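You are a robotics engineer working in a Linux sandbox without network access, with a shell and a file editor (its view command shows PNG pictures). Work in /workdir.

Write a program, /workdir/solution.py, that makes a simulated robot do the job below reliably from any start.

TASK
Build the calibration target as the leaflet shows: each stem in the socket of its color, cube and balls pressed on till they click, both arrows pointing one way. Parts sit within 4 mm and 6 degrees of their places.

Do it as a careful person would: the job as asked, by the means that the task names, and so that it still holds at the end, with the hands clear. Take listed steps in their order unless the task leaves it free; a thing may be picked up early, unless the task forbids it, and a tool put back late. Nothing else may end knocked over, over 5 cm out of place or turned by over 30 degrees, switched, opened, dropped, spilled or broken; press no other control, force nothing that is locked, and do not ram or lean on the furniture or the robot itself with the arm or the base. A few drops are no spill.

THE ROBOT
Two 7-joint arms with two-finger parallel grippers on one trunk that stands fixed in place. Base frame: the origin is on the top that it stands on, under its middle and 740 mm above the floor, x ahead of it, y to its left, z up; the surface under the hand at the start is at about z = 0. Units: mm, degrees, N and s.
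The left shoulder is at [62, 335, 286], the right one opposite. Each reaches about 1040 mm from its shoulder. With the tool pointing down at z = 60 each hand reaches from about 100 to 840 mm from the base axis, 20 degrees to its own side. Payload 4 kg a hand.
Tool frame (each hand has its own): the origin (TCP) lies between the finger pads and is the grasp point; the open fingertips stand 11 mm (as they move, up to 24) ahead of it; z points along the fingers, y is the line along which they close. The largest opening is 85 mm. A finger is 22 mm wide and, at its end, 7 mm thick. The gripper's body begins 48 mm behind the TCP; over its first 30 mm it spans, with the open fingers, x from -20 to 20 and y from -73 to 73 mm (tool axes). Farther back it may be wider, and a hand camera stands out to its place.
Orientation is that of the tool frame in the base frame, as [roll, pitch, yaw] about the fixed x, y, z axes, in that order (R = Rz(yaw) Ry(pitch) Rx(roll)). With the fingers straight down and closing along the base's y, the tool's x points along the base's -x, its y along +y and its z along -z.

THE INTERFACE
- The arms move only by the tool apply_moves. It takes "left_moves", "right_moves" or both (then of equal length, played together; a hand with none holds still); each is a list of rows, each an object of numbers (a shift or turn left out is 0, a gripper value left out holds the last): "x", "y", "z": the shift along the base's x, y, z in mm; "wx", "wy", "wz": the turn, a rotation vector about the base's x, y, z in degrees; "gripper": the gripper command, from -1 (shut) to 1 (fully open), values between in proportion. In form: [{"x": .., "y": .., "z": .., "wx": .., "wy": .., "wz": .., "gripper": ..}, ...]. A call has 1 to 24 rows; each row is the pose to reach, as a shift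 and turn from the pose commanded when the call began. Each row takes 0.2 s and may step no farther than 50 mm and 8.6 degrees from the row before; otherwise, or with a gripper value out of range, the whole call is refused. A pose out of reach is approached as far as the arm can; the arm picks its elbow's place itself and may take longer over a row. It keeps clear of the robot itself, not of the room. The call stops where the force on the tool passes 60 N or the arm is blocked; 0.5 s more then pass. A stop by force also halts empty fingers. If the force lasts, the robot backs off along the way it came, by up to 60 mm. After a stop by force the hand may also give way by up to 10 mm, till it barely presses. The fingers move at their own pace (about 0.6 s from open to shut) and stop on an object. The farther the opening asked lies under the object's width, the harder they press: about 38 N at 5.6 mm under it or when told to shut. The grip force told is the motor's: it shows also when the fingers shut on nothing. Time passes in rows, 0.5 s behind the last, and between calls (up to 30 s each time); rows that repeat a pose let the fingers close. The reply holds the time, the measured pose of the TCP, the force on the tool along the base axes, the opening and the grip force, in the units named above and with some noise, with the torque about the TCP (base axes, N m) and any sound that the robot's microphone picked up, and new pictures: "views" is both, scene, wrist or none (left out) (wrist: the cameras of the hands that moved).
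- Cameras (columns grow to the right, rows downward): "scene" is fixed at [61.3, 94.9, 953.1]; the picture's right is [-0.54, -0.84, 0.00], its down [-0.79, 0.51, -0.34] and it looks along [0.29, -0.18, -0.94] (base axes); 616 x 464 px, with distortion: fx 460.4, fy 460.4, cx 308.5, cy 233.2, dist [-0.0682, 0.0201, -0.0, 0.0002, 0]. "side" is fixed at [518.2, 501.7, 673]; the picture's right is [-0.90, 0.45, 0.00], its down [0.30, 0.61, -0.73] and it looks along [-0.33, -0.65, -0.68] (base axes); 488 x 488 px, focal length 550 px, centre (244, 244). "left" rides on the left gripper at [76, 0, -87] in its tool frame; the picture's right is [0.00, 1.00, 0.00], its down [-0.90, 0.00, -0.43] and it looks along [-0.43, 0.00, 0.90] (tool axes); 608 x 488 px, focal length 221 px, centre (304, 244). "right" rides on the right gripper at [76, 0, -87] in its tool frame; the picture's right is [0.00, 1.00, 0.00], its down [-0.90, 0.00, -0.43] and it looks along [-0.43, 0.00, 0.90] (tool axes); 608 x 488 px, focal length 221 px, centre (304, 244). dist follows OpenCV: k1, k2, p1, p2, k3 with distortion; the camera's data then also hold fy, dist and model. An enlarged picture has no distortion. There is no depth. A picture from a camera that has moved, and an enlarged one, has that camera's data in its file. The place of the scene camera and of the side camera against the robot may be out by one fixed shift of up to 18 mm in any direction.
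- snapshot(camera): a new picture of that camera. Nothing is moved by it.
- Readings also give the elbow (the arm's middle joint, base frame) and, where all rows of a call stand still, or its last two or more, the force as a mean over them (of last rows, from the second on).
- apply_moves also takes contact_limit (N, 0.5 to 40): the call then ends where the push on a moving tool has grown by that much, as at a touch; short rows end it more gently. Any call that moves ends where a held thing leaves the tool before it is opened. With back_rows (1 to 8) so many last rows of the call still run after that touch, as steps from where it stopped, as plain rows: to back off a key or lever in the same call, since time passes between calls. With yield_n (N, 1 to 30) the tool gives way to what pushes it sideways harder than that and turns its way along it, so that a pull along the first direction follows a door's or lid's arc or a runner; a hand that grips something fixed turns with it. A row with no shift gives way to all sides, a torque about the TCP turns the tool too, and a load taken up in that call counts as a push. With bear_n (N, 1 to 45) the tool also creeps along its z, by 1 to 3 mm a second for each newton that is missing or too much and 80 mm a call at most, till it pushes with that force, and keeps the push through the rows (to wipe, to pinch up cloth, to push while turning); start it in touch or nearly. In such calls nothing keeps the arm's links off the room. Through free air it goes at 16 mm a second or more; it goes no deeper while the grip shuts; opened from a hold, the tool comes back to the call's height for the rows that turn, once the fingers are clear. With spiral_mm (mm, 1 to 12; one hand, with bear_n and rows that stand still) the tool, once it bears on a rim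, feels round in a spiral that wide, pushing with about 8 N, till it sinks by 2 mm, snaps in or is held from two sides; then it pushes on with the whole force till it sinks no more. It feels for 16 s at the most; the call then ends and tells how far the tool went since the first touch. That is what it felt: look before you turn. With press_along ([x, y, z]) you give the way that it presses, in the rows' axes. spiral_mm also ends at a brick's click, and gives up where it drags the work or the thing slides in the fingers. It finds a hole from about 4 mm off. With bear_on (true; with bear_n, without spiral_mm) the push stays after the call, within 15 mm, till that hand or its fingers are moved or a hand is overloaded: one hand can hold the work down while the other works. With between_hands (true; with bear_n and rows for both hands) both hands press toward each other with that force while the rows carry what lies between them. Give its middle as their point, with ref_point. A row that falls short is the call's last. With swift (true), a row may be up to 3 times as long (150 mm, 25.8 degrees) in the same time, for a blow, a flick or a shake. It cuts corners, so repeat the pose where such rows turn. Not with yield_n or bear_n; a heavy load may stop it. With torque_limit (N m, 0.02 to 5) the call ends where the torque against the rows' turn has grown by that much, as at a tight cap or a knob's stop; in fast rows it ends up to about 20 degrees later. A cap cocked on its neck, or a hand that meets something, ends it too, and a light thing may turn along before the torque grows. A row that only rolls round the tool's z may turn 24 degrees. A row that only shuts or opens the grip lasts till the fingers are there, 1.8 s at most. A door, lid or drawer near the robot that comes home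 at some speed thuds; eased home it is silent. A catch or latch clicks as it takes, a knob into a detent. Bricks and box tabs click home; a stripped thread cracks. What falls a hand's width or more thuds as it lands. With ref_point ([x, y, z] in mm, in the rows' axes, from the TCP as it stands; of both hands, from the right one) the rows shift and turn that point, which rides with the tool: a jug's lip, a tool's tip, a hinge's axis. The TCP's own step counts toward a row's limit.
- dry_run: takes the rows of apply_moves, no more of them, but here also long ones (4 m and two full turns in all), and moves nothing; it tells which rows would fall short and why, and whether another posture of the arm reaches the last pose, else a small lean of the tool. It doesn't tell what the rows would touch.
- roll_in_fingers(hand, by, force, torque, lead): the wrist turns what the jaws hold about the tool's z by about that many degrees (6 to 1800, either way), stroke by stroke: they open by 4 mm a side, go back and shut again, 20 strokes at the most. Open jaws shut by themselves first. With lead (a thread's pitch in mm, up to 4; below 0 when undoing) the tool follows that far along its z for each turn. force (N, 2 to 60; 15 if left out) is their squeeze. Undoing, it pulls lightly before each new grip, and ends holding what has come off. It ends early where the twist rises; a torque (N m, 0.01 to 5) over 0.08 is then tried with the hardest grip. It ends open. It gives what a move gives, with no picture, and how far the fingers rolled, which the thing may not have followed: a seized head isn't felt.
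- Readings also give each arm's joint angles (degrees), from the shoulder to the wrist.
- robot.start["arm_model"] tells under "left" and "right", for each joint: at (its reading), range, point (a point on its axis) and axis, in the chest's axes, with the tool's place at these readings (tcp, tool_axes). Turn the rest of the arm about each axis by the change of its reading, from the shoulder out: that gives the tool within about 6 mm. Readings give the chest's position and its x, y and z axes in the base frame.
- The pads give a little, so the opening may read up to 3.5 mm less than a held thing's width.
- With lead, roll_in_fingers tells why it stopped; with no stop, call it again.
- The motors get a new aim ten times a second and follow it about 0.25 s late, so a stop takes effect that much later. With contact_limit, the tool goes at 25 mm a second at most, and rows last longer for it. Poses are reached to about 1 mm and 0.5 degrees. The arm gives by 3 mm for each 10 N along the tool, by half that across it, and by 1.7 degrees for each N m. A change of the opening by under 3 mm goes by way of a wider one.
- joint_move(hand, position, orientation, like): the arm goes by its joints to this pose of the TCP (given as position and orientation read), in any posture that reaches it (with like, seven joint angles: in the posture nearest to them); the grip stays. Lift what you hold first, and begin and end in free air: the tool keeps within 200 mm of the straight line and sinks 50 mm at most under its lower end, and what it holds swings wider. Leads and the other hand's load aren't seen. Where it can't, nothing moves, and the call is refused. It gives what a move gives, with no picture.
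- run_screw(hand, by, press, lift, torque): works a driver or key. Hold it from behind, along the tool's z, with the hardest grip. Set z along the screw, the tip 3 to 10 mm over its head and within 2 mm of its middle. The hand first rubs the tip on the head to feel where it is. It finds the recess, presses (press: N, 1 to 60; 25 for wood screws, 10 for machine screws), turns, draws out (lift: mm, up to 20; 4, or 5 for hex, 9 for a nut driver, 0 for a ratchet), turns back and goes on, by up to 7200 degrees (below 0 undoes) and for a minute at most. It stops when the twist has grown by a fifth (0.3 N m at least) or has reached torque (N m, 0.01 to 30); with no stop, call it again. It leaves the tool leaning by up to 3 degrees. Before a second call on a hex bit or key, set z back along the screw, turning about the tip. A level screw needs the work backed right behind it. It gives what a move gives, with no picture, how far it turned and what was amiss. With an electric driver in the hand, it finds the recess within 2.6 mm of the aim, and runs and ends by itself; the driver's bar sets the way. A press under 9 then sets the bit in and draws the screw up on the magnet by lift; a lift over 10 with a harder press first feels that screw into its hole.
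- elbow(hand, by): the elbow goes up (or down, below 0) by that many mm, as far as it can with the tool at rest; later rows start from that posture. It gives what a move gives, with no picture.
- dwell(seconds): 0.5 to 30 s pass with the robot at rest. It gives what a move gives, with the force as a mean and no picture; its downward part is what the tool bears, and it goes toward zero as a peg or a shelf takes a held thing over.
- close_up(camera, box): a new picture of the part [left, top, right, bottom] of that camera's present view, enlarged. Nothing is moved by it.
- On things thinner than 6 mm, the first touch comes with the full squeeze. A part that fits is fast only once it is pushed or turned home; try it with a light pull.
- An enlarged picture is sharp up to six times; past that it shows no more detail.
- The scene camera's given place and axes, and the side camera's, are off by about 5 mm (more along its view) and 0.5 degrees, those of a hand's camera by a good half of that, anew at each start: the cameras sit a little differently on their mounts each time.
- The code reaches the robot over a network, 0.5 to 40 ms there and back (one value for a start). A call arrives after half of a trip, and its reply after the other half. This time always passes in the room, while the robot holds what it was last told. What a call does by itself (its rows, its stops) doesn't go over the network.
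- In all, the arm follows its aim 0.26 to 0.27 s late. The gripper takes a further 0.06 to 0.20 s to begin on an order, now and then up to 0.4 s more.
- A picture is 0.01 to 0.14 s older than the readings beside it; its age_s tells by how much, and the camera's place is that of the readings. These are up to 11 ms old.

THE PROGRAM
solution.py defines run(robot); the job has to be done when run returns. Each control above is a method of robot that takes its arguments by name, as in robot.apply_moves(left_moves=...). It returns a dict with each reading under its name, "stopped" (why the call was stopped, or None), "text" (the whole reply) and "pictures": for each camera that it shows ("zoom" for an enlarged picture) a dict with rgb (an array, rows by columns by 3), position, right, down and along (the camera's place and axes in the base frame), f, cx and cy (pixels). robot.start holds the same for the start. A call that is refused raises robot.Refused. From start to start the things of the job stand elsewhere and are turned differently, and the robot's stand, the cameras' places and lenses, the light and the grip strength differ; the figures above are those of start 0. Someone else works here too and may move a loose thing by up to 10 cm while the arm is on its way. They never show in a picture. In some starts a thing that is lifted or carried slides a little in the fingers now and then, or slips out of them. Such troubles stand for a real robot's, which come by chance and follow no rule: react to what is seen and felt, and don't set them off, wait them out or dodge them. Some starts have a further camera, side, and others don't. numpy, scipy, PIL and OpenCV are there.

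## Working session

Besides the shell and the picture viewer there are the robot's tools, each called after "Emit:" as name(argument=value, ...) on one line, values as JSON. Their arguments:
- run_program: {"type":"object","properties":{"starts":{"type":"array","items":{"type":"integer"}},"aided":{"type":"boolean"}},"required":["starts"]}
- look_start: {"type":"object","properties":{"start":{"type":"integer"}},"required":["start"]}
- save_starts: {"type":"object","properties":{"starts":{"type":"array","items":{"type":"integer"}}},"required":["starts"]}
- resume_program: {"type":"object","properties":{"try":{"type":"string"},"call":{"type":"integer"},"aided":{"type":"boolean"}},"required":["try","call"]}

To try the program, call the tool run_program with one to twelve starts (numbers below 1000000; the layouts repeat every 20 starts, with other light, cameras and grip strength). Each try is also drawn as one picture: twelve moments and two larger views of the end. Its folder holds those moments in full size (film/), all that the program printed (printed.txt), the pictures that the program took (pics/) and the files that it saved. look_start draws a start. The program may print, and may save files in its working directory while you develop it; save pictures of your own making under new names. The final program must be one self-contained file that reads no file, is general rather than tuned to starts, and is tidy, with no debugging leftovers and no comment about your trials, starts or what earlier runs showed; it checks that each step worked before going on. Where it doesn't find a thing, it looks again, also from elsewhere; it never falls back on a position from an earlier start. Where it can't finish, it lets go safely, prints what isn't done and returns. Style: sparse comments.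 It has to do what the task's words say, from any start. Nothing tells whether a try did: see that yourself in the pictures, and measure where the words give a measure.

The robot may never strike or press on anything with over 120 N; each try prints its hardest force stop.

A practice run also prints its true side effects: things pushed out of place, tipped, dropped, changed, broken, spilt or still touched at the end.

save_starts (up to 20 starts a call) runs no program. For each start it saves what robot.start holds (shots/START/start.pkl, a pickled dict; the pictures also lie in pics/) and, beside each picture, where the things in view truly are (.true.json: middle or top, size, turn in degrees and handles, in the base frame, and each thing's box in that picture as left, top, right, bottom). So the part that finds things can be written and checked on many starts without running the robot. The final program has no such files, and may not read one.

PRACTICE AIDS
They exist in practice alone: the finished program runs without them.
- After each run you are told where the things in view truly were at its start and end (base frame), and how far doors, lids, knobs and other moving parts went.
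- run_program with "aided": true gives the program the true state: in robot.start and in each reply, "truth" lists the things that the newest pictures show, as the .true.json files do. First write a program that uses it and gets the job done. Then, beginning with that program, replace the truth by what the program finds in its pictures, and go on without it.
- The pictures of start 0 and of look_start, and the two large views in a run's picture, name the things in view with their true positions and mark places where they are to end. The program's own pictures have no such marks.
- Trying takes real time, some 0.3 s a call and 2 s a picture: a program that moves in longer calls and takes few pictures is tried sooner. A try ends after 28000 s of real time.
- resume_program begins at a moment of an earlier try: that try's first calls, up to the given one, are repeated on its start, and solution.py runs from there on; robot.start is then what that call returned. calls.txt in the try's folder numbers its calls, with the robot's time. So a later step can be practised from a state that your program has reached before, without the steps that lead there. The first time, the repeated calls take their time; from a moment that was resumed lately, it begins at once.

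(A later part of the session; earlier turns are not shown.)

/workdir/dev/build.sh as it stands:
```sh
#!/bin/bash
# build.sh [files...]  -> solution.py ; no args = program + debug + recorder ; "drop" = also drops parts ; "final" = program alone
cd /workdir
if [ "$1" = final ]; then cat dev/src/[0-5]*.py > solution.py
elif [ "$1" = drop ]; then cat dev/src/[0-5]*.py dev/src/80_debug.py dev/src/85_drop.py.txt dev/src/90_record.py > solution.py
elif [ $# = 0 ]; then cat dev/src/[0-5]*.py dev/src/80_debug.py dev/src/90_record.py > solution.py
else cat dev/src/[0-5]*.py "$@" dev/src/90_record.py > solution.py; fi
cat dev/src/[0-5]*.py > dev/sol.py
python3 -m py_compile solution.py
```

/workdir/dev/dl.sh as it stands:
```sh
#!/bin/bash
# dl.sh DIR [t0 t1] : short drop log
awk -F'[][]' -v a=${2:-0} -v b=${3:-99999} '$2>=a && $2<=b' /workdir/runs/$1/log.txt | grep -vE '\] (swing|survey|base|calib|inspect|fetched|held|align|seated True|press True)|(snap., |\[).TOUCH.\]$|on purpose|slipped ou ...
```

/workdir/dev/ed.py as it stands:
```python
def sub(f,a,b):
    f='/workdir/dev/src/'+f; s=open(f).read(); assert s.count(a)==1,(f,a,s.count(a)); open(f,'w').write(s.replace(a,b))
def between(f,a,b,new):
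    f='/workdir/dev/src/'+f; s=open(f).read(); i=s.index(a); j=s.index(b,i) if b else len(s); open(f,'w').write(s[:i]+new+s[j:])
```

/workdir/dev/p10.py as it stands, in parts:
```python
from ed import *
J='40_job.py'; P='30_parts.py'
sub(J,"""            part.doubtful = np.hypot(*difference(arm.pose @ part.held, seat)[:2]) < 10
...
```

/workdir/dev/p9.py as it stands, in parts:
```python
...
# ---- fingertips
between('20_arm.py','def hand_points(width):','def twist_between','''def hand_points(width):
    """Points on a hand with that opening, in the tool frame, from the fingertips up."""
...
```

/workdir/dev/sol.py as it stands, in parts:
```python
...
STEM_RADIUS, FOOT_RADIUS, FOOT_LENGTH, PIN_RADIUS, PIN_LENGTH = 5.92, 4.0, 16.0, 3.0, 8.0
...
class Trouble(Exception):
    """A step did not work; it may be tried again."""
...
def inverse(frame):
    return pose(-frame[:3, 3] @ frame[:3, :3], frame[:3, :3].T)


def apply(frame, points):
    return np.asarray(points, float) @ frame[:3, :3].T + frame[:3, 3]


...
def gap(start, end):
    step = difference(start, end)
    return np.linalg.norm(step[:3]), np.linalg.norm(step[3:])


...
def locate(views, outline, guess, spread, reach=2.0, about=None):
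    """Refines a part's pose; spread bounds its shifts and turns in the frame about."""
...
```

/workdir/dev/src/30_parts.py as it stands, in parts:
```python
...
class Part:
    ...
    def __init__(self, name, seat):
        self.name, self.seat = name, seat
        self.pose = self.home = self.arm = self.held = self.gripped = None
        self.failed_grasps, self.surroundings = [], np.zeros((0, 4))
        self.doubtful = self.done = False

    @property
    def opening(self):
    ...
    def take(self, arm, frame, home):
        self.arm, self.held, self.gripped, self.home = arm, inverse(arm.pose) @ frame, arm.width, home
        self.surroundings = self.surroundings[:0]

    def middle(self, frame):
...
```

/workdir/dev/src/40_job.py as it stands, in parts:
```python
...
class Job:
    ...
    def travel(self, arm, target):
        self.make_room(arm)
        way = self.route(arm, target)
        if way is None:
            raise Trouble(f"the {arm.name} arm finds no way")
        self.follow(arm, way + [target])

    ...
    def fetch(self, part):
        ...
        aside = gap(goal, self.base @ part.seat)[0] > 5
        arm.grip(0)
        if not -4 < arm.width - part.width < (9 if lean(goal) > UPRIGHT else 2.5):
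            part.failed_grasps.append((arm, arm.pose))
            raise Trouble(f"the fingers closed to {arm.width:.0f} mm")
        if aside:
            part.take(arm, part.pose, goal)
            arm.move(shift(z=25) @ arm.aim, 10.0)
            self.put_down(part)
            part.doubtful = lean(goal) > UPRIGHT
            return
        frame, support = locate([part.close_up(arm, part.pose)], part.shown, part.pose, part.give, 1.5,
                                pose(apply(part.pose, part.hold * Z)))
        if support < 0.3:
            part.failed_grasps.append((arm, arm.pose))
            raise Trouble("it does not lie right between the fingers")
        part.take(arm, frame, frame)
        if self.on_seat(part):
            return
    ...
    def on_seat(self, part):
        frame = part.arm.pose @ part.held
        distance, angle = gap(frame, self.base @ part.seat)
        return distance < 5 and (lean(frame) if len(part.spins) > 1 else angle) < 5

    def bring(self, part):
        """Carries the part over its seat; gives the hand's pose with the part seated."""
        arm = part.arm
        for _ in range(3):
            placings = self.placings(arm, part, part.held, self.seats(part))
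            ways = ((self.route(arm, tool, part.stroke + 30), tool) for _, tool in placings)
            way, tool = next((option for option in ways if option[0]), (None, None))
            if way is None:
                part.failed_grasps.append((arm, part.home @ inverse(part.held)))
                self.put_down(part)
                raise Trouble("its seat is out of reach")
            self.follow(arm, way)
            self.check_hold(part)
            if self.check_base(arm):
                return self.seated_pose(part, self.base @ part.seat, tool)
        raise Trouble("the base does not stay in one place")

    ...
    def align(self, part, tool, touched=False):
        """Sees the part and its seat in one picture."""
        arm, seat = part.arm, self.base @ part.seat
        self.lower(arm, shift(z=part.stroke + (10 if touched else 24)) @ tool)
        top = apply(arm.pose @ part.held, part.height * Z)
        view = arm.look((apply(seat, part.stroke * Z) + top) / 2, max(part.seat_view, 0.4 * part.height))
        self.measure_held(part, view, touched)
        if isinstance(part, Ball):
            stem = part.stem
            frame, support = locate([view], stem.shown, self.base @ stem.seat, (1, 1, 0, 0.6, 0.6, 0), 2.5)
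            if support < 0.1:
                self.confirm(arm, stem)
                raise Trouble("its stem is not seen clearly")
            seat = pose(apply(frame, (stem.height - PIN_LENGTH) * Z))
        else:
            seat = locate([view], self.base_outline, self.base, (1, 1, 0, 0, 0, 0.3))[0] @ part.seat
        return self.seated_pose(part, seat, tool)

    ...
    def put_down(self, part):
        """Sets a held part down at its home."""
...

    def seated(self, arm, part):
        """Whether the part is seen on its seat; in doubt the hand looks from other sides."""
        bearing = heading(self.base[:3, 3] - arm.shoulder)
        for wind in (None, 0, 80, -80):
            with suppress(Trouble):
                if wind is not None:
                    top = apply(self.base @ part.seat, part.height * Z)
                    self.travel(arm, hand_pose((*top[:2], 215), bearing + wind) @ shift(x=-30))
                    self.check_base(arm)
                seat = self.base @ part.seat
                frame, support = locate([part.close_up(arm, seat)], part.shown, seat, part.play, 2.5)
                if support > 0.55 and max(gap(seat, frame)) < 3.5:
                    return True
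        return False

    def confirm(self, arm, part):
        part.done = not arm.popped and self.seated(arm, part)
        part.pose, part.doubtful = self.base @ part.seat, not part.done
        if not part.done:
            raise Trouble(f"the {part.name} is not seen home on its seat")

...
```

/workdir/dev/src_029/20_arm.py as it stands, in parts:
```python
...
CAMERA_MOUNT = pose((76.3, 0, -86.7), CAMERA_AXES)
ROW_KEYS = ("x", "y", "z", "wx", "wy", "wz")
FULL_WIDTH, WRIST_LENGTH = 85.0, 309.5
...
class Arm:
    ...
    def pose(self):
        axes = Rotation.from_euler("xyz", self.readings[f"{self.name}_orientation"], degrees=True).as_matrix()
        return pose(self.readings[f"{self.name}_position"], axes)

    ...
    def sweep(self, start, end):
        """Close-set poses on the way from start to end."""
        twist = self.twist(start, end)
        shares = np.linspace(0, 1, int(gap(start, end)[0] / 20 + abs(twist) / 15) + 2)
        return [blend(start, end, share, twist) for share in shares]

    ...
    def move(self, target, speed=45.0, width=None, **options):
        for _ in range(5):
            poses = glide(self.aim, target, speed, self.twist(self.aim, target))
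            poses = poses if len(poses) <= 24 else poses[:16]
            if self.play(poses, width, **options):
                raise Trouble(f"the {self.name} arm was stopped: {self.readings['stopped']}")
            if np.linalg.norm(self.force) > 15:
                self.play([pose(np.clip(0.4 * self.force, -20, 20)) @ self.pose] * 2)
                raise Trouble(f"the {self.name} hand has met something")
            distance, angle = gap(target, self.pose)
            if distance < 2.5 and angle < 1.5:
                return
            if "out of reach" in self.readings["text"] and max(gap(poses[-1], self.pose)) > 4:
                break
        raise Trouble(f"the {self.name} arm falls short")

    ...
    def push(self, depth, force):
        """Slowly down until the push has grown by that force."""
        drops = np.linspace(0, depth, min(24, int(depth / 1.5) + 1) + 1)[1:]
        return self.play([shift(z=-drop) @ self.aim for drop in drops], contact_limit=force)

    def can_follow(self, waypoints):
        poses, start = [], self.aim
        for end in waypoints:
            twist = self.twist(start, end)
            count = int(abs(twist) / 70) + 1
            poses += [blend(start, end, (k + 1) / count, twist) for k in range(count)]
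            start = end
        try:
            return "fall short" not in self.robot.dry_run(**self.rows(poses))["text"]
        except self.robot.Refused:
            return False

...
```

```bash
cd /workdir/dev; cat > p11.py <<'EOF'
from ed import *
J='40_job.py'; P='30_parts.py'; A='20_arm.py'
sub(A,"""        shares = np.linspace(0, 1, int(gap(start, end)[0] / 20 + abs(twist) / 15) + 2)
""","""        distance, angle = gap(start, end)
        shares = np.linspace(0, 1, int(distance / 20 + max(abs(twist), angle) / 15) + 2)
""")
between(A,"        poses, start = [], self.aim\n","        try:\n            return \"fall short\"",'''        sweeps = [self.sweep(*leg) for leg in zip([self.aim, *waypoints], waypoints)]
        stride = sum(map(len, sweeps)) // (MOST_ROWS - len(sweeps)) + 1
        poses = [frame for sweep in sweeps for frame in sweep[:0:-stride][::-1]]
''')
sub(A,"poses = poses if len(poses) <= 24 else poses[:16]","poses = poses if len(poses) <= MOST_ROWS else poses[:16]")
sub(A,"min(24, int(depth / 1.5) + 1)","min(MOST_ROWS, int(depth / 1.5) + 1)")
sub(A,'''ROW_KEYS = ("x", "y", "z", "wx", "wy", "wz")''','''ROW_KEYS, MOST_ROWS = ("x", "y", "z", "wx", "wy", "wz"), 24''')
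between(J,"        if isinstance(part, Ball):\n            stem = part.stem","        else:\n            seat = locate",'''        if isinstance(part, Ball):
            stem, here = part.stem, arm.aim
            frame, support = locate([view], stem.shown, self.base @ stem.seat, (1, 1, 0, 0.6, 0.6, 0), 2.5)
            if support > 0.25:
                seat = pose(apply(frame, (stem.height - PIN_LENGTH) * Z))
            elif not touched:
                self.confirm(arm, stem)
                self.travel(arm, here)
''')
sub(J,"""                part.failed_grasps.append((arm, part.home @ inverse(part.held)))
                self.put_down(part)
                raise Trouble("its seat is out of reach")
""","""                self.give_up_hold(part, "its seat is out of reach")
""")
sub(J,"""        self.put_down(part)
        raise Trouble("it does not go in")
""","""        self.give_up_hold(part, "it does not go in")
""")
sub(J,"""    def seated(self, arm, part):
""","""    def give_up_hold(self, part, why):
        part.failed_grasps.append((part.arm, part.home @ inverse(part.held)))
        self.put_down(part)
        raise Trouble(why)

    def seated(self, arm, part):
""")
sub(J,"""        arm = part.arm
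        if self.on_seat(part) and""","""        arm = part.arm
        part.tries += 1
        if part.tries % 4 == 0:
            self.give_up_hold(part, "it cannot be fitted with this hold")
        if self.on_seat(part) and""")
sub(P,"""        self.doubtful = self.done = False
""","""        self.doubtful = self.done = False
        self.tries = 0
""")
sub(P,"""        self.surroundings = self.surroundings[:0]
""","""        self.surroundings, self.tries = self.surroundings[:0], 0
""")
EOF
python3 p11.py; python3 mkresume.py 029_start24 345
```

```text
(no output)
```

Emit:
resume_program(try="029_start24", call=345, aided=true)

```text
start 24: the program ran to its end; ended at 1009 s after 412 calls; force stops 0; side effects: none; picture: runs/033_start24/film.png
truly, at the start (base frame, mm): target base middle [223.0, -65.0, 23.0], turned -82.0 degrees; green stem middle [181.0, 240.0, 58.0], turned -60.0 degrees; red stem middle [206.0, 197.0, 38.0], turned -60.0 degrees; blue stem middle [231.0, 154.0, 68.0], turned -60.0 degrees; yellow stem middle [256.0, 110.0, 48.0], turned -60.0 degrees; marker ball middle [14.0, -127.0, 16.0], turned -32.0 degrees; marker ball middle [82.0, 7.0, 16.0], turned 57.0 degrees; marker ball middle [328.0, -281.0, 16.0], turned -91.0 degrees; marker ball middle [273.0, -202.0, 16.0], turned 44.0 degrees; code cube middle [194.0, -276.0, 20.0], turned 100.0 degrees; leaflet middle [450.0, -6.0, 133.0], turned -89.0 degrees; pen pot middle [455.0, 350.0, 49.0], turned -90.0 degrees; stem holder middle [219.0, 175.0, 11.0], turned -60.0 degrees; notebook middle [455.0, -470.0, 7.0], turned -96.0 degrees
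truly, at the end (base frame, mm): target base middle [223.0, -65.0, 23.0], turned -82.0 degrees; green stem middle [281.0, -103.0, 68.0], turned -43.0 degrees; red stem middle [176.0, -16.0, 48.0], turned -52.0 degrees; blue stem middle [264.0, -9.0, 78.0], turned -67.0 degrees; yellow stem middle [198.0, -129.0, 58.0], turned -67.0 degrees; marker ball middle [176.0, -16.0, 88.0], turned -38.0 degrees; marker ball middle [281.0, -103.0, 128.0], turned 117.0 degrees; marker ball middle [198.0, -129.0, 108.0], turned -67.0 degrees; marker ball middle [264.0, -9.0, 148.0], turned 138.0 degrees; code cube middle [223.0, -65.0, 54.0], turned -82.0 degrees; pen pot middle [455.0, 350.0, 49.0], turned -90.0 degrees; notebook middle [455.0, -470.0, 7.0], turned -96.0 degrees
ball on the green stem: the green stem is not seen home on its seat
green stem: the right arm was stopped: stopped in row 18 (right hand): the force on the tool changed by as much as was asked; the commanded pose now lies on the row's line, as far along as the tool got
green stem: the right arm was stopped: stopped in row 21 (right hand): the force on the tool changed by as much as was asked; the commanded pose now lies on the row's line, as far along as the tool got
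green stem: the right arm was stopped: stopped in row 22 (right hand): the force on the tool changed by as much as was asked; the commanded pose now lies on the row's line, as far along as the tool got
ball on the blue stem: it is not seen standing where it was expected
The target is built.
real seconds 572
```

```bash
cd /workdir/dev; ./build.sh drop
```

```text
(no output)
```

Emit:
run_program(starts=[50,51,52,53,54,55,56,57,58,59,60,61], aided=true)

```text
start 50: the program ran to its end; ended at 657 s after 565 calls; force stops 0; side effects: none; picture: runs/034_start50/film.png
truly, at the start (base frame, mm): target base middle [209.0, -95.0, 23.0], turned 69.0 degrees; green stem middle [400.0, 239.0, 58.0], turned -68.0 degrees; red stem middle [419.0, 193.0, 38.0], turned -68.0 degrees; blue stem middle [437.0, 146.0, 68.0], turned -68.0 degrees; yellow stem middle [456.0, 100.0, 48.0], turned -68.0 degrees; marker ball middle [366.0, -91.0, 16.0], turned -76.0 degrees; marker ball middle [295.0, -293.0, 16.0], turned -180.0 degrees; marker ball middle [410.0, -205.0, 16.0], turned 155.0 degrees; marker ball middle [462.0, -445.0, 16.0], turned -3.0 degrees; code cube middle [361.0, -335.0, 20.0], turned -54.0 degrees; leaflet middle [622.0, -97.0, 133.0], turned -91.0 degrees; notebook middle [605.0, -520.0, 7.0], turned -96.0 degrees; stem holder middle [428.0, 169.0, 11.0], turned -68.0 degrees; pen pot middle [605.0, 300.0, 49.0], turned -90.0 degrees; parts bin middle [605.0, -820.0, 63.0], turned -88.0 degrees
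truly, at the end (base frame, mm): target base middle [209.0, -95.0, 23.0], turned 69.0 degrees; green stem middle [176.0, -34.0, 68.0], turned -74.0 degrees; red stem middle [227.0, -161.0, 48.0], turned -88.0 degrees; blue stem middle [146.0, -125.0, 78.0], turned -31.0 degrees; yellow stem middle [261.0, -51.0, 58.0], turned -74.0 degrees; marker ball middle [227.0, -161.0, 88.0], turned -82.0 degrees; marker ball middle [176.0, -34.0, 128.0], turned 174.0 degrees; marker ball middle [261.0, -51.0, 108.0], turned 149.0 degrees; marker ball middle [146.0, -125.0, 148.0], turned 50.0 degrees; code cube middle [209.0, -95.0, 54.0], turned 69.0 degrees; pen pot middle [605.0, 300.0, 49.0], turned -90.0 degrees; stem holder middle [427.0, 170.0, 11.0], turned -68.0 degrees; notebook middle [605.0, -520.0, 7.0], turned -96.0 degrees
The target is built.

start 51: the program ran to its end; ended at 764 s after 700 calls; force stops 0; side effects: none; picture: runs/034_start51/film.png
truly, at the start (base frame, mm): target base middle [348.0, 57.0, 23.0], turned -89.0 degrees; green stem middle [316.0, 395.0, 58.0], turned -96.0 degrees; red stem middle [311.0, 346.0, 38.0], turned -96.0 degrees; blue stem middle [305.0, 296.0, 68.0], turned -96.0 degrees; yellow stem middle [300.0, 246.0, 48.0], turned -96.0 degrees; marker ball middle [295.0, -98.0, 16.0], turned -151.0 degrees; marker ball middle [184.0, -186.0, 16.0], turned 110.0 degrees; marker ball middle [408.0, -106.0, 16.0], turned -9.0 degrees; marker ball middle [256.0, -327.0, 16.0], turned -47.0 degrees; code cube middle [84.0, -118.0, 20.0], turned -36.0 degrees; leaflet middle [552.0, 88.0, 133.0], turned -91.0 degrees; pen pot middle [555.0, 450.0, 49.0], turned -90.0 degrees; stem holder middle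 [308.0, 321.0, 11.0], turned -96.0 degrees; notebook middle [555.0, -370.0, 7.0], turned -96.0 degrees
truly, at the end (base frame, mm): target base middle [348.0, 57.0, 23.0], turned -89.0 degrees; green stem middle [401.0, 12.0, 68.0], turned -98.0 degrees; red stem middle [308.0, 113.0, 48.0], turned -103.0 degrees; blue stem middle [396.0, 108.0, 78.0], turned -85.0 degrees; yellow stem middle [315.0, -3.0, 58.0], turned -96.0 degrees; marker ball middle [315.0, -3.0, 108.0], turned 73.0 degrees; marker ball middle [308.0, 113.0, 88.0], turned 174.0 degrees; marker ball middle [401.0, 12.0, 128.0], turned -128.0 degrees; marker ball middle [396.0, 108.0, 148.0], turned 101.0 degrees; code cube middle [348.0, 57.0, 54.0], turned -89.0 degrees; pen pot middle [555.0, 450.0, 49.0], turned -90.0 degrees; stem holder middle [309.0, 321.0, 11.0], turned -96.0 degrees; notebook middle [555.0, -370.0, 7.0], turned -96.0 degrees; leaflet middle [552.0, 88.0, 133.0], turned -91.0 degrees
The target is built.

start 52: the program ran to its end; ended at 1330 s after 1490 calls; force stops 0; side effects: none; picture: runs/034_start52/film.png
truly, at the start (base frame, mm): target base middle [341.0, -47.0, 23.0], turned -89.0 degrees; green stem middle [321.0, 296.0, 58.0], turned -77.0 degrees; red stem middle [332.0, 247.0, 38.0], turned -77.0 degrees; blue stem middle [343.0, 198.0, 68.0], turned -77.0 degrees; yellow stem middle [355.0, 150.0, 48.0], turned -77.0 degrees; marker ball middle [265.0, -297.0, 16.0], turned -176.0 degrees; marker ball middle [323.0, -375.0, 16.0], turned -49.0 degrees; marker ball middle [456.0, -254.0, 16.0], turned -91.0 degrees; marker ball middle [184.0, -267.0, 16.0], turned -151.0 degrees; code cube middle [421.0, -182.0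, 20.0], turned -77.0 degrees; stem holder middle [338.0, 223.0, 11.0], turned -77.0 degrees; notebook middle [605.0, -470.0, 7.0], turned -96.0 degrees; leaflet middle [619.0, -50.0, 133.0], turned -90.0 degrees
truly, at the end (base frame, mm): target base middle [341.0, -47.0, 23.0], turned -89.0 degrees; green stem middle [394.0, -92.0, 68.0], turned -76.0 degrees; red stem middle [300.0, 8.0, 48.0], turned -65.0 degrees; blue stem middle [388.0, 4.0, 78.0], turned -76.0 degrees; yellow stem middle [309.0, -108.0, 58.0], turned -76.0 degrees; marker ball middle [93.0, -277.0, 11.0], turned 97.0 degrees; marker ball middle [394.0, -92.0, 128.0], turned -48.0 degrees; marker ball middle [309.0, -108.0, 108.0], turned -59.0 degrees; marker ball middle [300.0, 8.0, 88.0], turned -140.0 degrees; code cube middle [341.0, -47.0, 54.0], turned -89.0 degrees; pen pot middle [605.0, 350.0, 49.0], turned -90.0 degrees; stem holder middle [337.0, 222.0, 11.0], turned -77.0 degrees; notebook middle [605.0, -470.0, 7.0], turned -96.0 degrees
Not done: ball on the blue stem

start 53: the program ran to its end; ended at 1068 s after 1060 calls; force stops 0; side effects: none; picture: runs/034_start53/film.png
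truly, at the start (base frame, mm): target base middle [227.0, -79.0, 23.0], turned -100.0 degrees; green stem middle [232.0, 230.0, 58.0], turned -101.0 degrees; red stem middle [222.0, 180.0, 38.0], turned -101.0 degrees; blue stem middle [212.0, 131.0, 68.0], turned -101.0 degrees; yellow stem middle [202.0, 82.0, 48.0], turned -101.0 degrees; marker ball middle [206.0, -247.0, 16.0], turned -59.0 degrees; marker ball middle [352.0, -501.0, 16.0], turned -31.0 degrees; marker ball middle [360.0, -389.0, 16.0], turned -11.0 degrees; marker ball middle [311.0, -266.0, 16.0], turned 29.0 degrees; code cube middle [175.0, -372.0, 20.0], turned 47.0 degrees; leaflet middle [511.0, -118.0, 133.0], turned -90.0 degrees; stem holder middle [217.0, 156.0, 11.0], turned -101.0 degrees; notebook middle [505.0, -520.0, 7.0], turned -96.0 degrees; pen pot middle [505.0, 300.0, 49.0], turned -90.0 degrees
truly, at the end (base frame, mm): target base middle [227.0, -79.0, 23.0], turned -100.0 degrees; green stem middle [271.0, -134.0, 68.0], turned -98.0 degrees; red stem middle [197.0, -18.0, 48.0], turned -95.0 degrees; blue stem middle [283.0, -38.0, 78.0], turned -81.0 degrees; yellow stem middle [184.0, -133.0, 58.0], turned -110.0 degrees; marker ball middle [197.0, -18.0, 88.0], turned -53.0 degrees; marker ball middle [136.0, -307.0, 11.0], turned 33.0 degrees; marker ball middle [184.0, -133.0, 108.0], turned 55.0 degrees; marker ball middle [271.0, -134.0, 128.0], turned -26.0 degrees; code cube middle [227.0, -79.0, 54.0], turned -100.0 degrees; pen pot middle [505.0, 300.0, 49.0], turned -90.0 degrees; leaflet middle [511.0, -118.0, 133.0], turned -90.0 degrees; notebook middle [505.0, -520.0, 7.0], turned -96.0 degrees
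Not done: ball on the blue stem

start 54: the program ran to its end; ended at 796 s after 527 calls; force stops 0; side effects: none; picture: runs/034_start54/film.png
truly, at the start (base frame, mm): target base middle [370.0, -146.0, 23.0], turned -90.0 degrees; green stem middle [301.0, 241.0, 58.0], turned -101.0 degrees; red stem middle [291.0, 192.0, 38.0], turned -101.0 degrees; blue stem middle [282.0, 143.0, 68.0], turned -101.0 degrees; yellow stem middle [272.0, 94.0, 48.0], turned -101.0 degrees; marker ball middle [190.0, -154.0, 16.0], turned -113.0 degrees; marker ball middle [400.0, -341.0, 16.0], turned 26.0 degrees; marker ball middle [389.0, 63.0, 16.0], turned 104.0 degrees; marker ball middle [231.0, -279.0, 16.0], turned -109.0 degrees; code cube middle [377.0, -282.0, 20.0], turned -71.0 degrees; leaflet middle [580.0, -47.0, 133.0], turned -89.0 degrees; pen pot middle [605.0, 300.0, 49.0], turned -90.0 degrees; stem holder middle [287.0, 167.0, 11.0], turned -101.0 degrees; notebook middle [605.0, -520.0, 7.0], turned -96.0 degrees
truly, at the end (base frame, mm): target base middle [370.0, -146.0, 23.0], turned -90.0 degrees; green stem middle [301.0, 241.0, 58.0], turned -101.0 degrees; red stem middle [291.0, 192.0, 38.0], turned -101.0 degrees; blue stem middle [282.0, 143.0, 68.0], turned -101.0 degrees; yellow stem middle [272.0, 94.0, 48.0], turned -101.0 degrees; marker ball middle [190.0, -154.0, 16.0], turned -113.0 degrees; marker ball middle [398.0, -345.0, 16.0], turned 24.0 degrees; marker ball middle [389.0, 63.0, 16.0], turned 104.0 degrees; marker ball middle [231.0, -279.0, 16.0], turned -109.0 degrees; code cube middle [463.0, -352.0, 20.0], turned 82.0 degrees; pen pot middle [605.0, 300.0, 49.0], turned -90.0 degrees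; notebook middle [605.0, -520.0, 7.0], turned -96.0 degrees; stem holder middle [287.0, 167.0, 11.0], turned -101.0 degrees
Not done: cube, blue stem, green stem, yellow stem, red stem, ball on the red stem, ball on the yellow stem, ball on the green stem, ball on the blue stem

start 55: the program ran to its end; ended at 471 s after 405 calls; force stops 0; side effects: none; picture: runs/034_start55/film.png
truly, at the start (base frame, mm): target base middle [329.0, 75.0, 23.0], turned 87.0 degrees; green stem middle [377.0, 435.0, 58.0], turned -130.0 degrees; red stem middle [345.0, 397.0, 38.0], turned -130.0 degrees; blue stem middle [313.0, 358.0, 68.0], turned -130.0 degrees; yellow stem middle [281.0, 320.0, 48.0], turned -130.0 degrees; marker ball middle [403.0, -112.0, 16.0], turned -24.0 degrees; marker ball middle [276.0, -161.0, 16.0], turned -44.0 degrees; marker ball middle [185.0, 173.0, 16.0], turned 53.0 degrees; marker ball middle [269.0, -70.0, 16.0], turned -22.0 degrees; code cube middle [143.0, 38.0, 20.0], turned 115.0 degrees; pen pot middle [555.0, 500.0, 49.0], turned -90.0 degrees; leaflet middle [556.0, 44.0, 133.0], turned -87.0 degrees; stem holder middle [329.0, 377.0, 11.0], turned -130.0 degrees
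truly, at the end (base frame, mm): target base middle [329.0, 75.0, 23.0], turned 87.0 degrees; green stem middle [279.0, 124.0, 68.0], turned -133.0 degrees; red stem middle [366.0, 17.0, 48.0], turned -133.0 degrees; blue stem middle [278.0, 28.0, 78.0], turned -140.0 degrees; yellow stem middle [366.0, 134.0, 58.0], turned -147.0 degrees; marker ball middle [366.0, 17.0, 88.0], turned 4.0 degrees; marker ball middle [279.0, 124.0, 128.0], turned -47.0 degrees; marker ball middle [366.0, 134.0, 108.0], turned 50.0 degrees; marker ball middle [278.0, 28.0, 148.0], turned -18.0 degrees; code cube middle [329.0, 75.0, 54.0], turned 87.0 degrees; stem holder middle [328.0, 378.0, 11.0], turned -130.0 degrees; pen pot middle [555.0, 500.0, 49.0], turned -90.0 degrees; notebook middle [555.0, -320.0, 7.0], turned -96.0 degrees; parts bin middle [555.0, -620.0, 63.0], turned -88.0 degrees
The target is built.

start 56: the program ran to its end; ended at 746 s after 448 calls; force stops 0; side effects: none; picture: runs/034_start56/film.png
truly, at the start (base frame, mm): target base middle [249.0, -58.0, 23.0], turned -25.0 degrees; green stem middle [328.0, 277.0, 58.0], turned -111.0 degrees; red stem middle [310.0, 230.0, 38.0], turned -111.0 degrees; blue stem middle [292.0, 184.0, 68.0], turned -111.0 degrees; yellow stem middle [274.0, 137.0, 48.0], turned -111.0 degrees; marker ball middle [339.0, -277.0, 16.0], turned 69.0 degrees; marker ball middle [134.0, -228.0, 16.0], turned 7.0 degrees; marker ball middle [299.0, -385.0, 16.0], turned -6.0 degrees; marker ball middle [306.0, -476.0, 16.0], turned 89.0 degrees; code cube middle [451.0, -341.0, 20.0], turned -167.0 degrees; leaflet middle [512.0, -5.0, 133.0], turned -89.0 degrees; notebook middle [555.0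, -470.0, 7.0], turned -96.0 degrees; stem holder middle [301.0, 207.0, 11.0], turned -111.0 degrees; pen pot middle [555.0, 350.0, 49.0], turned -90.0 degrees
truly, at the end (base frame, mm): target base middle [249.0, -58.0, 23.0], turned -25.0 degrees; green stem middle [328.0, 277.0, 58.0], turned -111.0 degrees; red stem middle [310.0, 230.0, 38.0], turned -111.0 degrees; blue stem middle [292.0, 184.0, 68.0], turned -111.0 degrees; yellow stem middle [274.0, 137.0, 48.0], turned -111.0 degrees; marker ball middle [339.0, -277.0, 16.0], turned 69.0 degrees; marker ball middle [134.0, -228.0, 16.0], turned 7.0 degrees; marker ball middle [299.0, -385.0, 16.0], turned -6.0 degrees; marker ball middle [306.0, -476.0, 16.0], turned 89.0 degrees; code cube middle [461.0, -364.0, 27.0], turned -165.0 degrees; pen pot middle [555.0, 350.0, 49.0], turned -90.0 degrees; notebook middle [555.0, -470.0, 7.0], turned -96.0 degrees; stem holder middle [301.0, 207.0, 11.0], turned -111.0 degrees
Not done: cube, blue stem, green stem, yellow stem, red stem, ball on the red stem, ball on the yellow stem, ball on the green stem, ball on the blue stem

start 57: the program ran to its end; ended at 706 s after 571 calls; force stops 0; side effects: none; picture: runs/034_start57/film.png
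truly, at the start (base frame, mm): target base middle [200.0, -128.0, 23.0], turned -68.0 degrees; green stem middle [277.0, 196.0, 58.0], turned -103.0 degrees; red stem middle [266.0, 147.0, 38.0], turned -103.0 degrees; blue stem middle [255.0, 99.0, 68.0], turned -103.0 degrees; yellow stem middle [244.0, 50.0, 48.0], turned -103.0 degrees; marker ball middle [350.0, -35.0, 16.0], turned -3.0 degrees; marker ball middle [458.0, -213.0, 16.0], turned -123.0 degrees; marker ball middle [449.0, -70.0, 16.0], turned 132.0 degrees; marker ball middle [453.0, -316.0, 16.0], turned 27.0 degrees; code cube middle [421.0, -418.0, 20.0], turned 164.0 degrees; leaflet middle [602.0, 26.0, 133.0], turned -90.0 degrees; stem holder middle [261.0, 123.0, 11.0], turned -103.0 degrees; notebook middle [605.0, -470.0, 7.0], turned -96.0 degrees; pen pot middle [605.0, 350.0, 49.0], turned -90.0 degrees
truly, at the end (base frame, mm): target base middle [200.0, -128.0, 23.0], turned -68.0 degrees; green stem middle [266.0, -152.0, 68.0], turned -94.0 degrees; red stem middle [142.0, -91.0, 48.0], turned -95.0 degrees; blue stem middle [226.0, -64.0, 78.0], turned -97.0 degrees; yellow stem middle [191.0, -196.0, 58.0], turned -96.0 degrees; marker ball middle [226.0, -64.0, 148.0], turned 129.0 degrees; marker ball middle [142.0, -91.0, 88.0], turned -98.0 degrees; marker ball middle [191.0, -196.0, 108.0], turned 139.0 degrees; marker ball middle [266.0, -151.0, 128.0], turned 49.0 degrees; code cube middle [200.0, -128.0, 54.0], turned -68.0 degrees; pen pot middle [605.0, 350.0, 49.0], turned -90.0 degrees; notebook middle [605.0, -470.0, 7.0], turned -96.0 degrees
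The target is built.

start 58: the program ran to its end; ended at 1157 s after 1007 calls; force stops 0; side effects: none; picture: runs/034_start58/film.png
truly, at the start (base frame, mm): target base middle [261.0, -98.0, 23.0], turned 142.0 degrees; green stem middle [297.0, 305.0, 58.0], turned -97.0 degrees; red stem middle [292.0, 255.0, 38.0], turned -97.0 degrees; blue stem middle [286.0, 205.0, 68.0], turned -97.0 degrees; yellow stem middle [280.0, 156.0, 48.0], turned -97.0 degrees; marker ball middle [364.0, 128.0, 16.0], turned 120.0 degrees; marker ball middle [417.0, -287.0, 16.0], turned -114.0 degrees; marker ball middle [489.0, -209.0, 16.0], turned 150.0 degrees; marker ball middle [337.0, -267.0, 16.0], turned 60.0 degrees; code cube middle [289.0, -413.0, 20.0], turned -153.0 degrees; notebook middle [655.0, -470.0, 7.0], turned -96.0 degrees; stem holder middle [289.0, 230.0, 11.0], turned -97.0 degrees; leaflet middle [649.0, -155.0, 133.0], turned -89.0 degrees; pen pot middle [655.0, 350.0, 49.0], turned -90.0 degrees; parts bin middle [655.0, -770.0, 63.0], turned -88.0 degrees
truly, at the end (base frame, mm): target base middle [261.0, -98.0, 23.0], turned 142.0 degrees; green stem middle [192.0, -110.0, 68.0], turned -89.0 degrees; red stem middle [172.0, 311.0, 6.0], turned 7.0 degrees; blue stem middle [270.0, -166.0, 78.0], turned 87.0 degrees; yellow stem middle [234.0, -34.0, 58.0], turned -90.0 degrees; marker ball middle [364.0, 128.0, 16.0], turned 120.0 degrees; marker ball middle [417.0, -287.0, 16.0], turned -114.0 degrees; marker ball middle [489.0, -209.0, 16.0], turned 150.0 degrees; marker ball middle [337.0, -267.0, 16.0], turned 60.0 degrees; code cube middle [261.0, -98.0, 54.0], turned 142.0 degrees; pen pot middle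 [655.0, 350.0, 49.0], turned -90.0 degrees; stem holder middle [289.0, 230.0, 11.0], turned -96.0 degrees; leaflet middle [649.0, -155.0, 133.0], turned -89.0 degrees; notebook middle [655.0, -470.0, 7.0], turned -96.0 degrees
Not done: red stem, ball on the red stem, ball on the yellow stem, ball on the green stem, ball on the blue stem

start 59: the program ran to its end; ended at 1715 s after 1656 calls; force stops 0; side effects: none; picture: runs/034_start59/film.png
truly, at the start (base frame, mm): target base middle [281.0, -22.0, 23.0], turned -139.0 degrees; green stem middle [358.0, 329.0, 58.0], turned -83.0 degrees; red stem middle [364.0, 280.0, 38.0], turned -83.0 degrees; blue stem middle [370.0, 230.0, 68.0], turned -83.0 degrees; yellow stem middle [376.0, 180.0, 48.0], turned -83.0 degrees; marker ball middle [230.0, -407.0, 16.0], turned -157.0 degrees; marker ball middle [69.0, -91.0, 16.0], turned 143.0 degrees; marker ball middle [300.0, -401.0, 16.0], turned -33.0 degrees; marker ball middle [344.0, -347.0, 16.0], turned 83.0 degrees; code cube middle [258.0, -224.0, 20.0], turned 69.0 degrees; notebook middle [555.0, -420.0, 7.0], turned -96.0 degrees; leaflet middle [564.0, 63.0, 133.0], turned -91.0 degrees; stem holder middle [367.0, 255.0, 11.0], turned -83.0 degrees; pen pot middle [555.0, 400.0, 49.0], turned -90.0 degrees
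truly, at the end (base frame, mm): target base middle [281.0, -22.0, 23.0], turned -139.0 degrees; green stem middle [280.0, -91.0, 68.0], turned -103.0 degrees; red stem middle [298.0, 45.0, 48.0], turned -32.0 degrees; blue stem middle [350.0, -26.0, 78.0], turned -118.0 degrees; yellow stem middle [214.0, -35.0, 58.0], turned -86.0 degrees; marker ball middle [298.0, 45.0, 88.0], turned -100.0 degrees; marker ball middle [214.0, -35.0, 108.0], turned 120.0 degrees; marker ball middle [239.0, -327.0, 11.0], turned -72.0 degrees; marker ball middle [280.0, -91.0, 128.0], turned -139.0 degrees; code cube middle [281.0, -22.0, 54.0], turned -139.0 degrees; pen pot middle [555.0, 400.0, 49.0], turned -90.0 degrees; stem holder middle [367.0, 255.0, 11.0], turned -84.0 degrees; notebook middle [555.0, -420.0, 7.0], turned -96.0 degrees
Not done: ball on the blue stem

start 60: the program ran to its end; ended at 872 s after 747 calls; force stops 0; side effects: none; picture: runs/034_start60/film.png
truly, at the start (base frame, mm): target base middle [332.0, -90.0, 23.0], turned 33.0 degrees; green stem middle [338.0, 229.0, 58.0], turned -69.0 degrees; red stem middle [356.0, 183.0, 38.0], turned -69.0 degrees; blue stem middle [374.0, 136.0, 68.0], turned -69.0 degrees; yellow stem middle [392.0, 89.0, 48.0], turned -69.0 degrees; marker ball middle [201.0, -347.0, 16.0], turned -8.0 degrees; marker ball middle [369.0, -338.0, 16.0], turned -156.0 degrees; marker ball middle [390.0, -247.0, 16.0], turned -121.0 degrees; marker ball middle [112.0, -90.0, 16.0], turned -86.0 degrees; code cube middle [351.0, -485.0, 20.0], turned -131.0 degrees; stem holder middle [365.0, 159.0, 11.0], turned -69.0 degrees; leaflet middle [572.0, -111.0, 133.0], turned -89.0 degrees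; pen pot middle [555.0, 300.0, 49.0], turned -90.0 degrees; notebook middle [555.0, -520.0, 7.0], turned -96.0 degrees
truly, at the end (base frame, mm): target base middle [332.0, -90.0, 23.0], turned 33.0 degrees; green stem middle [342.0, -21.0, 68.0], turned -65.0 degrees; red stem middle [307.0, -154.0, 48.0], turned -67.0 degrees; blue stem middle [264.0, -78.0, 78.0], turned -69.0 degrees; yellow stem middle [401.0, -86.0, 58.0], turned -133.0 degrees; marker ball middle [342.0, -21.0, 128.0], turned -34.0 degrees; marker ball middle [401.0, -86.0, 108.0], turned -137.0 degrees; marker ball middle [264.0, -78.0, 148.0], turned 25.0 degrees; marker ball middle [307.0, -154.0, 88.0], turned -84.0 degrees; code cube middle [332.0, -90.0, 54.0], turned 34.0 degrees; pen pot middle [555.0, 300.0, 49.0], turned -90.0 degrees; notebook middle [555.0, -520.0, 7.0], turned -96.0 degrees; leaflet middle [572.0, -111.0, 133.0], turned -89.0 degrees; stem holder middle [365.0, 160.0, 11.0], turned -69.0 degrees
The target is built.

start 61: the program ran to its end; ended at 862 s after 749 calls; force stops 0; side effects: none; picture: runs/034_start61/film.png
truly, at the start (base frame, mm): target base middle [326.0, 16.0, 23.0], turned 1.0 degrees; green stem middle [248.0, 303.0, 58.0], turned -111.0 degrees; red stem middle [230.0, 257.0, 38.0], turned -111.0 degrees; blue stem middle [212.0, 210.0, 68.0], turned -111.0 degrees; yellow stem middle [194.0, 163.0, 48.0], turned -111.0 degrees; marker ball middle [193.0, 59.0, 16.0], turned -74.0 degrees; marker ball middle [111.0, -88.0, 16.0], turned 92.0 degrees; marker ball middle [145.0, -242.0, 16.0], turned 68.0 degrees; marker ball middle [401.0, -110.0, 16.0], turned 98.0 degrees; code cube middle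 [324.0, -193.0, 20.0], turned -124.0 degrees; pen pot middle [555.0, 400.0, 49.0], turned -90.0 degrees; leaflet middle [555.0, 101.0, 133.0], turned -85.0 degrees; stem holder middle [221.0, 233.0, 11.0], turned -111.0 degrees
truly, at the end (base frame, mm): target base middle [326.0, 16.0, 23.0], turned 1.0 degrees; green stem middle [371.0, 69.0, 68.0], turned -125.0 degrees; red stem middle [270.0, -24.0, 48.0], turned -111.0 degrees; blue stem middle [275.0, 63.0, 78.0], turned 16.0 degrees; yellow stem middle [386.0, -17.0, 58.0], turned -112.0 degrees; marker ball middle [371.0, 69.0, 128.0], turned 100.0 degrees; marker ball middle [270.0, -24.0, 88.0], turned 91.0 degrees; marker ball middle [275.0, 63.0, 148.0], turned 24.0 degrees; marker ball middle [386.0, -17.0, 108.0], turned 99.0 degrees; code cube middle [326.0, 16.0, 54.0], turned 1.0 degrees; pen pot middle [555.0, 400.0, 49.0], turned -90.0 degrees; notebook middle [555.0, -420.0, 7.0], turned -96.0 degrees; leaflet middle [555.0, 101.0, 133.0], turned -85.0 degrees; stem holder middle [221.0, 233.0, 11.0], turned -111.0 degrees
The target is built.
```

```bash
cd /workdir/dev; for s in 54 56; do echo "=== $s"; W=190 ./dl.sh 034_start$s | head -42; done
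```

```text
=== 54
 [65] plan cube right (375 -280 32 y-67 l0) goal (370 -146 34 y-179 l0)
 [72] plan cube right (376 -282 32 y19 l0) goal (370 -146 34 y-179 l0)
 [77] plan cube right (376 -282 32 y19 l0) goal (370 -146 34 y-179 l0)
 [90] DROP cube (375 -230 129 y12 l0) 0.0
 [114] assign cube False TRUE ([463, -352, 20], 180)
[114] cube: it is not seen
 [140] assign cube False TRUE ([463, -352, 20], 180)
[140] cube: it is not seen
 [162] assign cube False TRUE ([463, -352, 20], 180)
[162] cube: it is not seen
 [188] assign cube False TRUE ([463, -352, 20], 180)
[188] cube: it is not seen
 [211] assign cube False TRUE ([463, -352, 20], 180)
[211] cube: it is not seen
 [233] assign cube False TRUE ([463, -352, 20], 180)
[233] cube: it is not seen
 [257] assign cube False TRUE ([463, -352, 20], 180)
[257] cube: it is not seen
 [281] assign cube False TRUE ([463, -352, 20], 180)
[281] cube: it is not seen
 [304] assign cube False TRUE ([463, -352, 20], 180)
[304] cube: it is not seen
 [330] assign cube False TRUE ([463, -352, 20], 180)
[330] cube: it is not seen
 [353] assign cube [ 470. -310.] TRUE ([463, -352, 20], 180)
 [353] plan cube right (470 -310 32 y-97 l0) goal (370 -146 34 y-179 l0)
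[365] cube: it is not seen standing where it was expected
[384] cube: it is not where it was expected
 [402] assign cube False TRUE ([463, -352, 20], 180)
[402] cube: it is not seen
 [425] assign cube False TRUE ([463, -352, 20], 180)
[425] cube: it is not seen
 [451] assign cube False TRUE ([463, -352, 20], 180)
[451] cube: it is not seen
 [476] assign cube False TRUE ([463, -352, 20], 180)
[476] cube: it is not seen
 [502] assign cube False TRUE ([463, -352, 20], 180)
[502] cube: it is not seen
 [524] assign cube False TRUE ([463, -352, 20], 180)
[524] cube: it is not seen
 [546] assign cube [ 465. -310.] TRUE ([463, -352, 20], 180)
 [546] plan cube right (465 -310 32 y-97 l0) goal (370 -146 34 y-179 l0)
=== 56
 [68] plan cube right (446 -340 31 y105 l12) goal (248 -57 34 y-114 l0)
 [72] plan cube right (451 -341 32 y13 l0) goal (248 -57 34 y-114 l0)
 [77] plan cube right (450 -341 32 y13 l0) goal (248 -57 34 y-114 l0)
 [96] DROP cube (434 -318 243 y25 l0) 0.3
 [111] assign cube False TRUE ([461, -364, 27], 153)
[111] cube: it is not seen
 [136] assign cube False TRUE ([461, -364, 27], 153)
[136] cube: it is not seen
 [156] assign cube False TRUE ([461, -364, 27], 153)
[156] cube: it is not seen
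 [180] assign cube False TRUE ([461, -364, 27], 153)
[180] cube: it is not seen
 [203] assign cube False TRUE ([461, -364, 27], 153)
[203] cube: it is not seen
 [224] assign cube False TRUE ([461, -364, 27], 153)
[224] cube: it is not seen
 [245] assign cube False TRUE ([461, -364, 27], 153)
[245] cube: it is not seen
 [269] assign cube False TRUE ([461, -364, 27], 153)
[269] cube: it is not seen
 [290] assign cube False TRUE ([461, -364, 27], 153)
[290] cube: it is not seen
 [314] assign cube False TRUE ([461, -364, 27], 153)
[314] cube: it is not seen
 [336] assign cube False TRUE ([461, -364, 27], 153)
[336] cube: it is not seen
 [356] assign cube False TRUE ([461, -364, 27], 153)
[356] cube: it is not seen
 [376] assign cube False TRUE ([461, -364, 27], 153)
[376] cube: it is not seen
 [401] assign cube False TRUE ([461, -364, 27], 153)
[401] cube: it is not seen
 [421] assign cube False TRUE ([461, -364, 27], 153)
[421] cube: it is not seen
 [446] assign cube False TRUE ([461, -364, 27], 153)
[446] cube: it is not seen
 [468] assign cube False TRUE ([461, -364, 27], 153)
[468] cube: it is not seen
 [488] assign cube False TRUE ([461, -364, 27], 153)
[488] cube: it is not seen
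 [508] assign cube False TRUE ([461, -364, 27], 153)
[508] cube: it is not seen
```

```bash
cd /workdir/dev; for s in 58 59; do echo "=== $s"; W=170 ./dl.sh 034_start$s | awk '/DROP/{n=NR} {a[NR]=$0} END{for(i=n;i<n+32&&i<=NR;i++)print a[i]}'; done
```

```text
=== 58
 [375] DROP red stem (296 256 216 y-104 l0) 0.0
 [396] assign red stem [240. 265.] TRUE ([229, 268, 6], 90)
 [396] plan red stem right (240 265 52 y180 l0) goal (328 -101 16 y156 l0)
[408] red stem: it is not seen standing where it was expected
 [436] examine (234 299 4 y-99 l89) axis -100 sup [0, 0.73, 0.84] TRUE (([0, 0. , 1]), 90)
 [450] plan red stem left (230 275 26 y-100 l45) goal (170 341 5 y-90 l90)
[499] red stem: it is not where it was expected
 [518] assign red stem [ 342 -115. ] TRUE ([169, 310, 6], 90)
 [518] plan red stem right (342 -115 52 y120 l0) goal (328 -101 16 y-68 l0)
[526] red stem: it is not seen standing where it was expected
[547] red stem: it is not where it was expected
 [568] assign red stem [180. 285.] TRUE ([169, 310, 6], 90)
 [568] plan red stem right (180 285 52 y0 l0) goal (328 -101 16 y-23 l0)
[576] red stem: it is not seen standing where it was expected
 [586] examine (189 299 42 y-20 l29) axis 161 sup [0, 0.55, 0] TRUE (([-5, 5, -8]), 90)
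[586] red stem: it is out of reach
 [598] right (206 293 280 y19 l10) F [0 0 0] w 24 ['right hand out of reach, approached as far as the arm can: row 4 (row 4: joint 4, 6 at its end (1 is at the sh']
 [616] assign red stem [ 342 -115. ] TRUE ([169, 310, 6], 90)
 [616] plan red stem right (342 -115 52 y-30 l0) goal (328 -101 16 y36 l0)
[624] red stem: it is not seen standing where it was expected
[642] red stem: it is not where it was expected
 [659] assign red stem [180. 287] TRUE ([169, 310, 6], 90)
 [659] plan red stem right (180 287 52 y0 l0) goal (328 -101 16 y6 l0)
[668] red stem: it is not seen standing where it was expected
 [680] examine (192 303 48 y-20 l30) axis 160 sup [0, 0.51, 0] TRUE (([ -8, 1. , -14]), 90)
[680] red stem: it is out of reach
 [716] assign red stem [182 287] TRUE ([169, 310, 6], 90)
 [716] plan red stem right (182 287 52 y15 l0) goal (328 -101 16 y6 l0)
[726] red stem: it is not seen standing where it was expected
 [739] examine (187 307 38 y-25 l30) axis 155 sup [0, 0.57, 0.44] TRUE (([-3, -4, -5]), 90)
[739] red stem: it is out of reach
 [751] right (208 297 273 y19 l9) F [-0 -0 0] w 24 ['right hand out of reach, approached as far as the arm can: row 4 (row 4: joint 4, 6 at its end (1 is at the sh']
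=== 59
 [674] DROP ball-green (342 -347 71 y60 l0) 0.0
 [695] assign ball-green [ 240. -325.] TRUE ([239, -327, 11], 80) ([346, -367, 11], 80)
 [702] plan ball-green left (240 -325 27 y-120 l0) goal (279 -91 112 y25 l0)
[711] ball-green: it is not seen standing where it was expected
[714] ball-green: it is not where it was expected
 [736] assign ball-green [ 347 -370. ] TRUE ([239, -327, 11], 80) ([346, -367, 11], 80)
 [736] plan ball-green right (347 -370 27 y0 l0) goal (279 -91 112 y-4 l0)
[742] ball-green: it is not seen standing where it was expected
 [762] examine (335 -356 8 y-57 l79) axis -45 sup [0.94, 0.96, 0.77] TRUE (([-0, 0. , -0]), 80)
 [762] plan ball-green right (351 -372 27 y-45 l33) goal (410 -300 0 y60 l0)
 [799] plan ball-green right (410 -300 27 y60 l0) goal (279 -91 112 y55 l0)
 [805] plan ball-green right (409 -300 27 y60 l0) goal (279 -91 112 y-4 l0)
 [829] plan ball-blue right (272 282 27 y120 l0) goal (350 -25 132 y-64 l0)
[834] ball-blue: it is not seen standing where it was expected
[845] ball-blue: it is not where it was expected
 [870] assign ball-blue [ 235. -327] TRUE ([239, -327, 11], 80)
 [875] plan ball-blue left (235 -325 28 y-90 l12) goal (350 -25 132 y-4 l0)
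[884] ball-blue: it is not seen standing where it was expected
[886] ball-blue: it is not where it was expected
 [909] assign ball-blue [332 352] TRUE ([239, -327, 11], 80)
 [914] plan ball-blue left (332 352 27 y-30 l0) goal (350 -25 132 y-64 l0)
[919] ball-blue: it is not seen standing where it was expected
[938] ball-blue: it is not where it was expected
 [965] assign ball-blue [245. 25.] ? TRUE ([239, -327, 11], 80)
[982] ball-blue: it is not where it was expected
 [1007] assign ball-blue [207 -10. ] ? TRUE ([239, -327, 11], 80)
[1030] ball-blue: it is not where it was expected
 [1058] assign ball-blue [472 30. ] ? TRUE ([239, -327, 11], 80)
[1077] ball-blue: it is not where it was expected
 [1098] assign ball-blue [ 237 -327] TRUE ([239, -327, 11], 80)
 [1103] plan ball-blue left (238 -325 28 y-120 l12) goal (350 -25 132 y25 l0)
[1111] ball-blue: it is not seen standing where it was expected
```

```bash
cd /workdir/dev; for s in 52 53; do echo "=== $s"; W=170 ./dl.sh 034_start$s | grep -E 'DROP|left the tool' | tail -3;  W=170 ./dl.sh 034_start$s | grep -E 'ball-blue|examine' | awk '/ball-blue/{f=1} f' | head -26; done
```

```text
=== 52
 [256] DROP ball-red (299 7 111 y-59 l0) 24.1
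 [287] DROP ball-yellow (303 -127 157 y-58 l0) 0.0
 [551] DROP ball-blue (291 -134 190 y-73 l16) 0.2
 [401] plan ball-blue left (178 -395 28 y-120 l12) goal (388 3 132 y31 l0)
[409] ball-blue: it is not seen standing where it was expected
[412] ball-blue: it is not where it was expected
 [437] assign ball-blue [280. -47] ? TRUE ([180, -399, 11], 80)
[462] ball-blue: it is not where it was expected
 [483] assign ball-blue [ 182 -397] TRUE ([180, -399, 11], 80)
 [488] plan ball-blue left (183 -395 28 y-105 l12) goal (388 3 132 y16 l0)
[496] ball-blue: it is not seen standing where it was expected
 [526] examine (173 -411 8 y70 l77) axis 64 sup [0.77, 0.77, 0.97] TRUE (([-0. , -0, -0]), 80)
 [532] plan ball-blue left (183 -391 27 y-116 l33) goal (170 -300 0 y-150 l0)
 [551] DROP ball-blue (291 -134 190 y-73 l16) 0.2
 [567] assign ball-blue [ 97 -272] TRUE ([93, -277, 11], 80)
 [572] plan ball-blue right (102 -268 27 y45 l45) goal (388 3 132 y61 l0)
[579] ball-blue: the right arm was stopped: stopped in row 11 (right hand): the arm was blocked (arm near the robot's body); the commanded pose is now the measured one
[584] ball-blue: it is out of reach
 [604] assign ball-blue [ 97 -275. ] TRUE ([93, -277, 11], 80)
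[609] ball-blue: it is out of reach
 [631] assign ball-blue [300. -50.] ? TRUE ([93, -277, 11], 80)
[654] ball-blue: it is not where it was expected
 [673] assign ball-blue [337 122] TRUE ([93, -277, 11], 80)
 [673] plan ball-blue right (336 121 28 y45 l12) goal (388 3 132 y31 l0)
[678] ball-blue: it is not seen standing where it was expected
[700] ball-blue: it is not where it was expected
 [726] assign ball-blue [382 132] TRUE ([93, -277, 11], 80)
 [726] plan ball-blue right (384 132 28 y-15 l12) goal (388 3 132 y-14 l0)
[731] ball-blue: it is not seen standing where it was expected
=== 53
 [236] DROP green stem (269 -134 235 y20 l0) 0.0
 [370] DROP ball-red (309 -266 170 y74 l0) 0.0
 [504] DROP ball-green (271 -132 178 y-9 l0) 0.0
 [942] plan ball-blue right (139 -311 28 y15 l33) goal (281 -37 132 y35 l0)
[950] ball-blue: it is not seen standing where it was expected
 [970] examine (126 -295 8 y-51 l79) axis -50 sup [0, 0.91, 0.99] TRUE (([-0, 0, -0]), 80)
 [970] plan ball-blue left (137 -306 27 y30 l33) goal (217 -312 8 y45 l78)
[995] ball-blue: the left arm finds no way
[998] ball-blue: the left arm finds no way
[1000] ball-blue: the left arm finds no way
[1002] ball-blue: the left arm finds no way
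[1004] ball-blue: the left arm finds no way
[1005] ball-blue: the left arm finds no way
[1007] ball-blue: the left arm finds no way
[1009] ball-blue: the left arm finds no way
[1011] ball-blue: the left arm finds no way
[1013] ball-blue: the left arm finds no way
[1015] ball-blue: the left arm finds no way
[1017] ball-blue: the left arm finds no way
[1019] ball-blue: the left arm finds no way
[1020] ball-blue: the left arm finds no way
[1022] ball-blue: the left arm finds no way
[1024] ball-blue: the left arm finds no way
[1026] ball-blue: the left arm finds no way
[1028] ball-blue: the left arm finds no way
[1030] ball-blue: the left arm finds no way
[1032] ball-blue: the left arm finds no way
[1034] ball-blue: the left arm finds no way
[1036] ball-blue: the left arm finds no way
```

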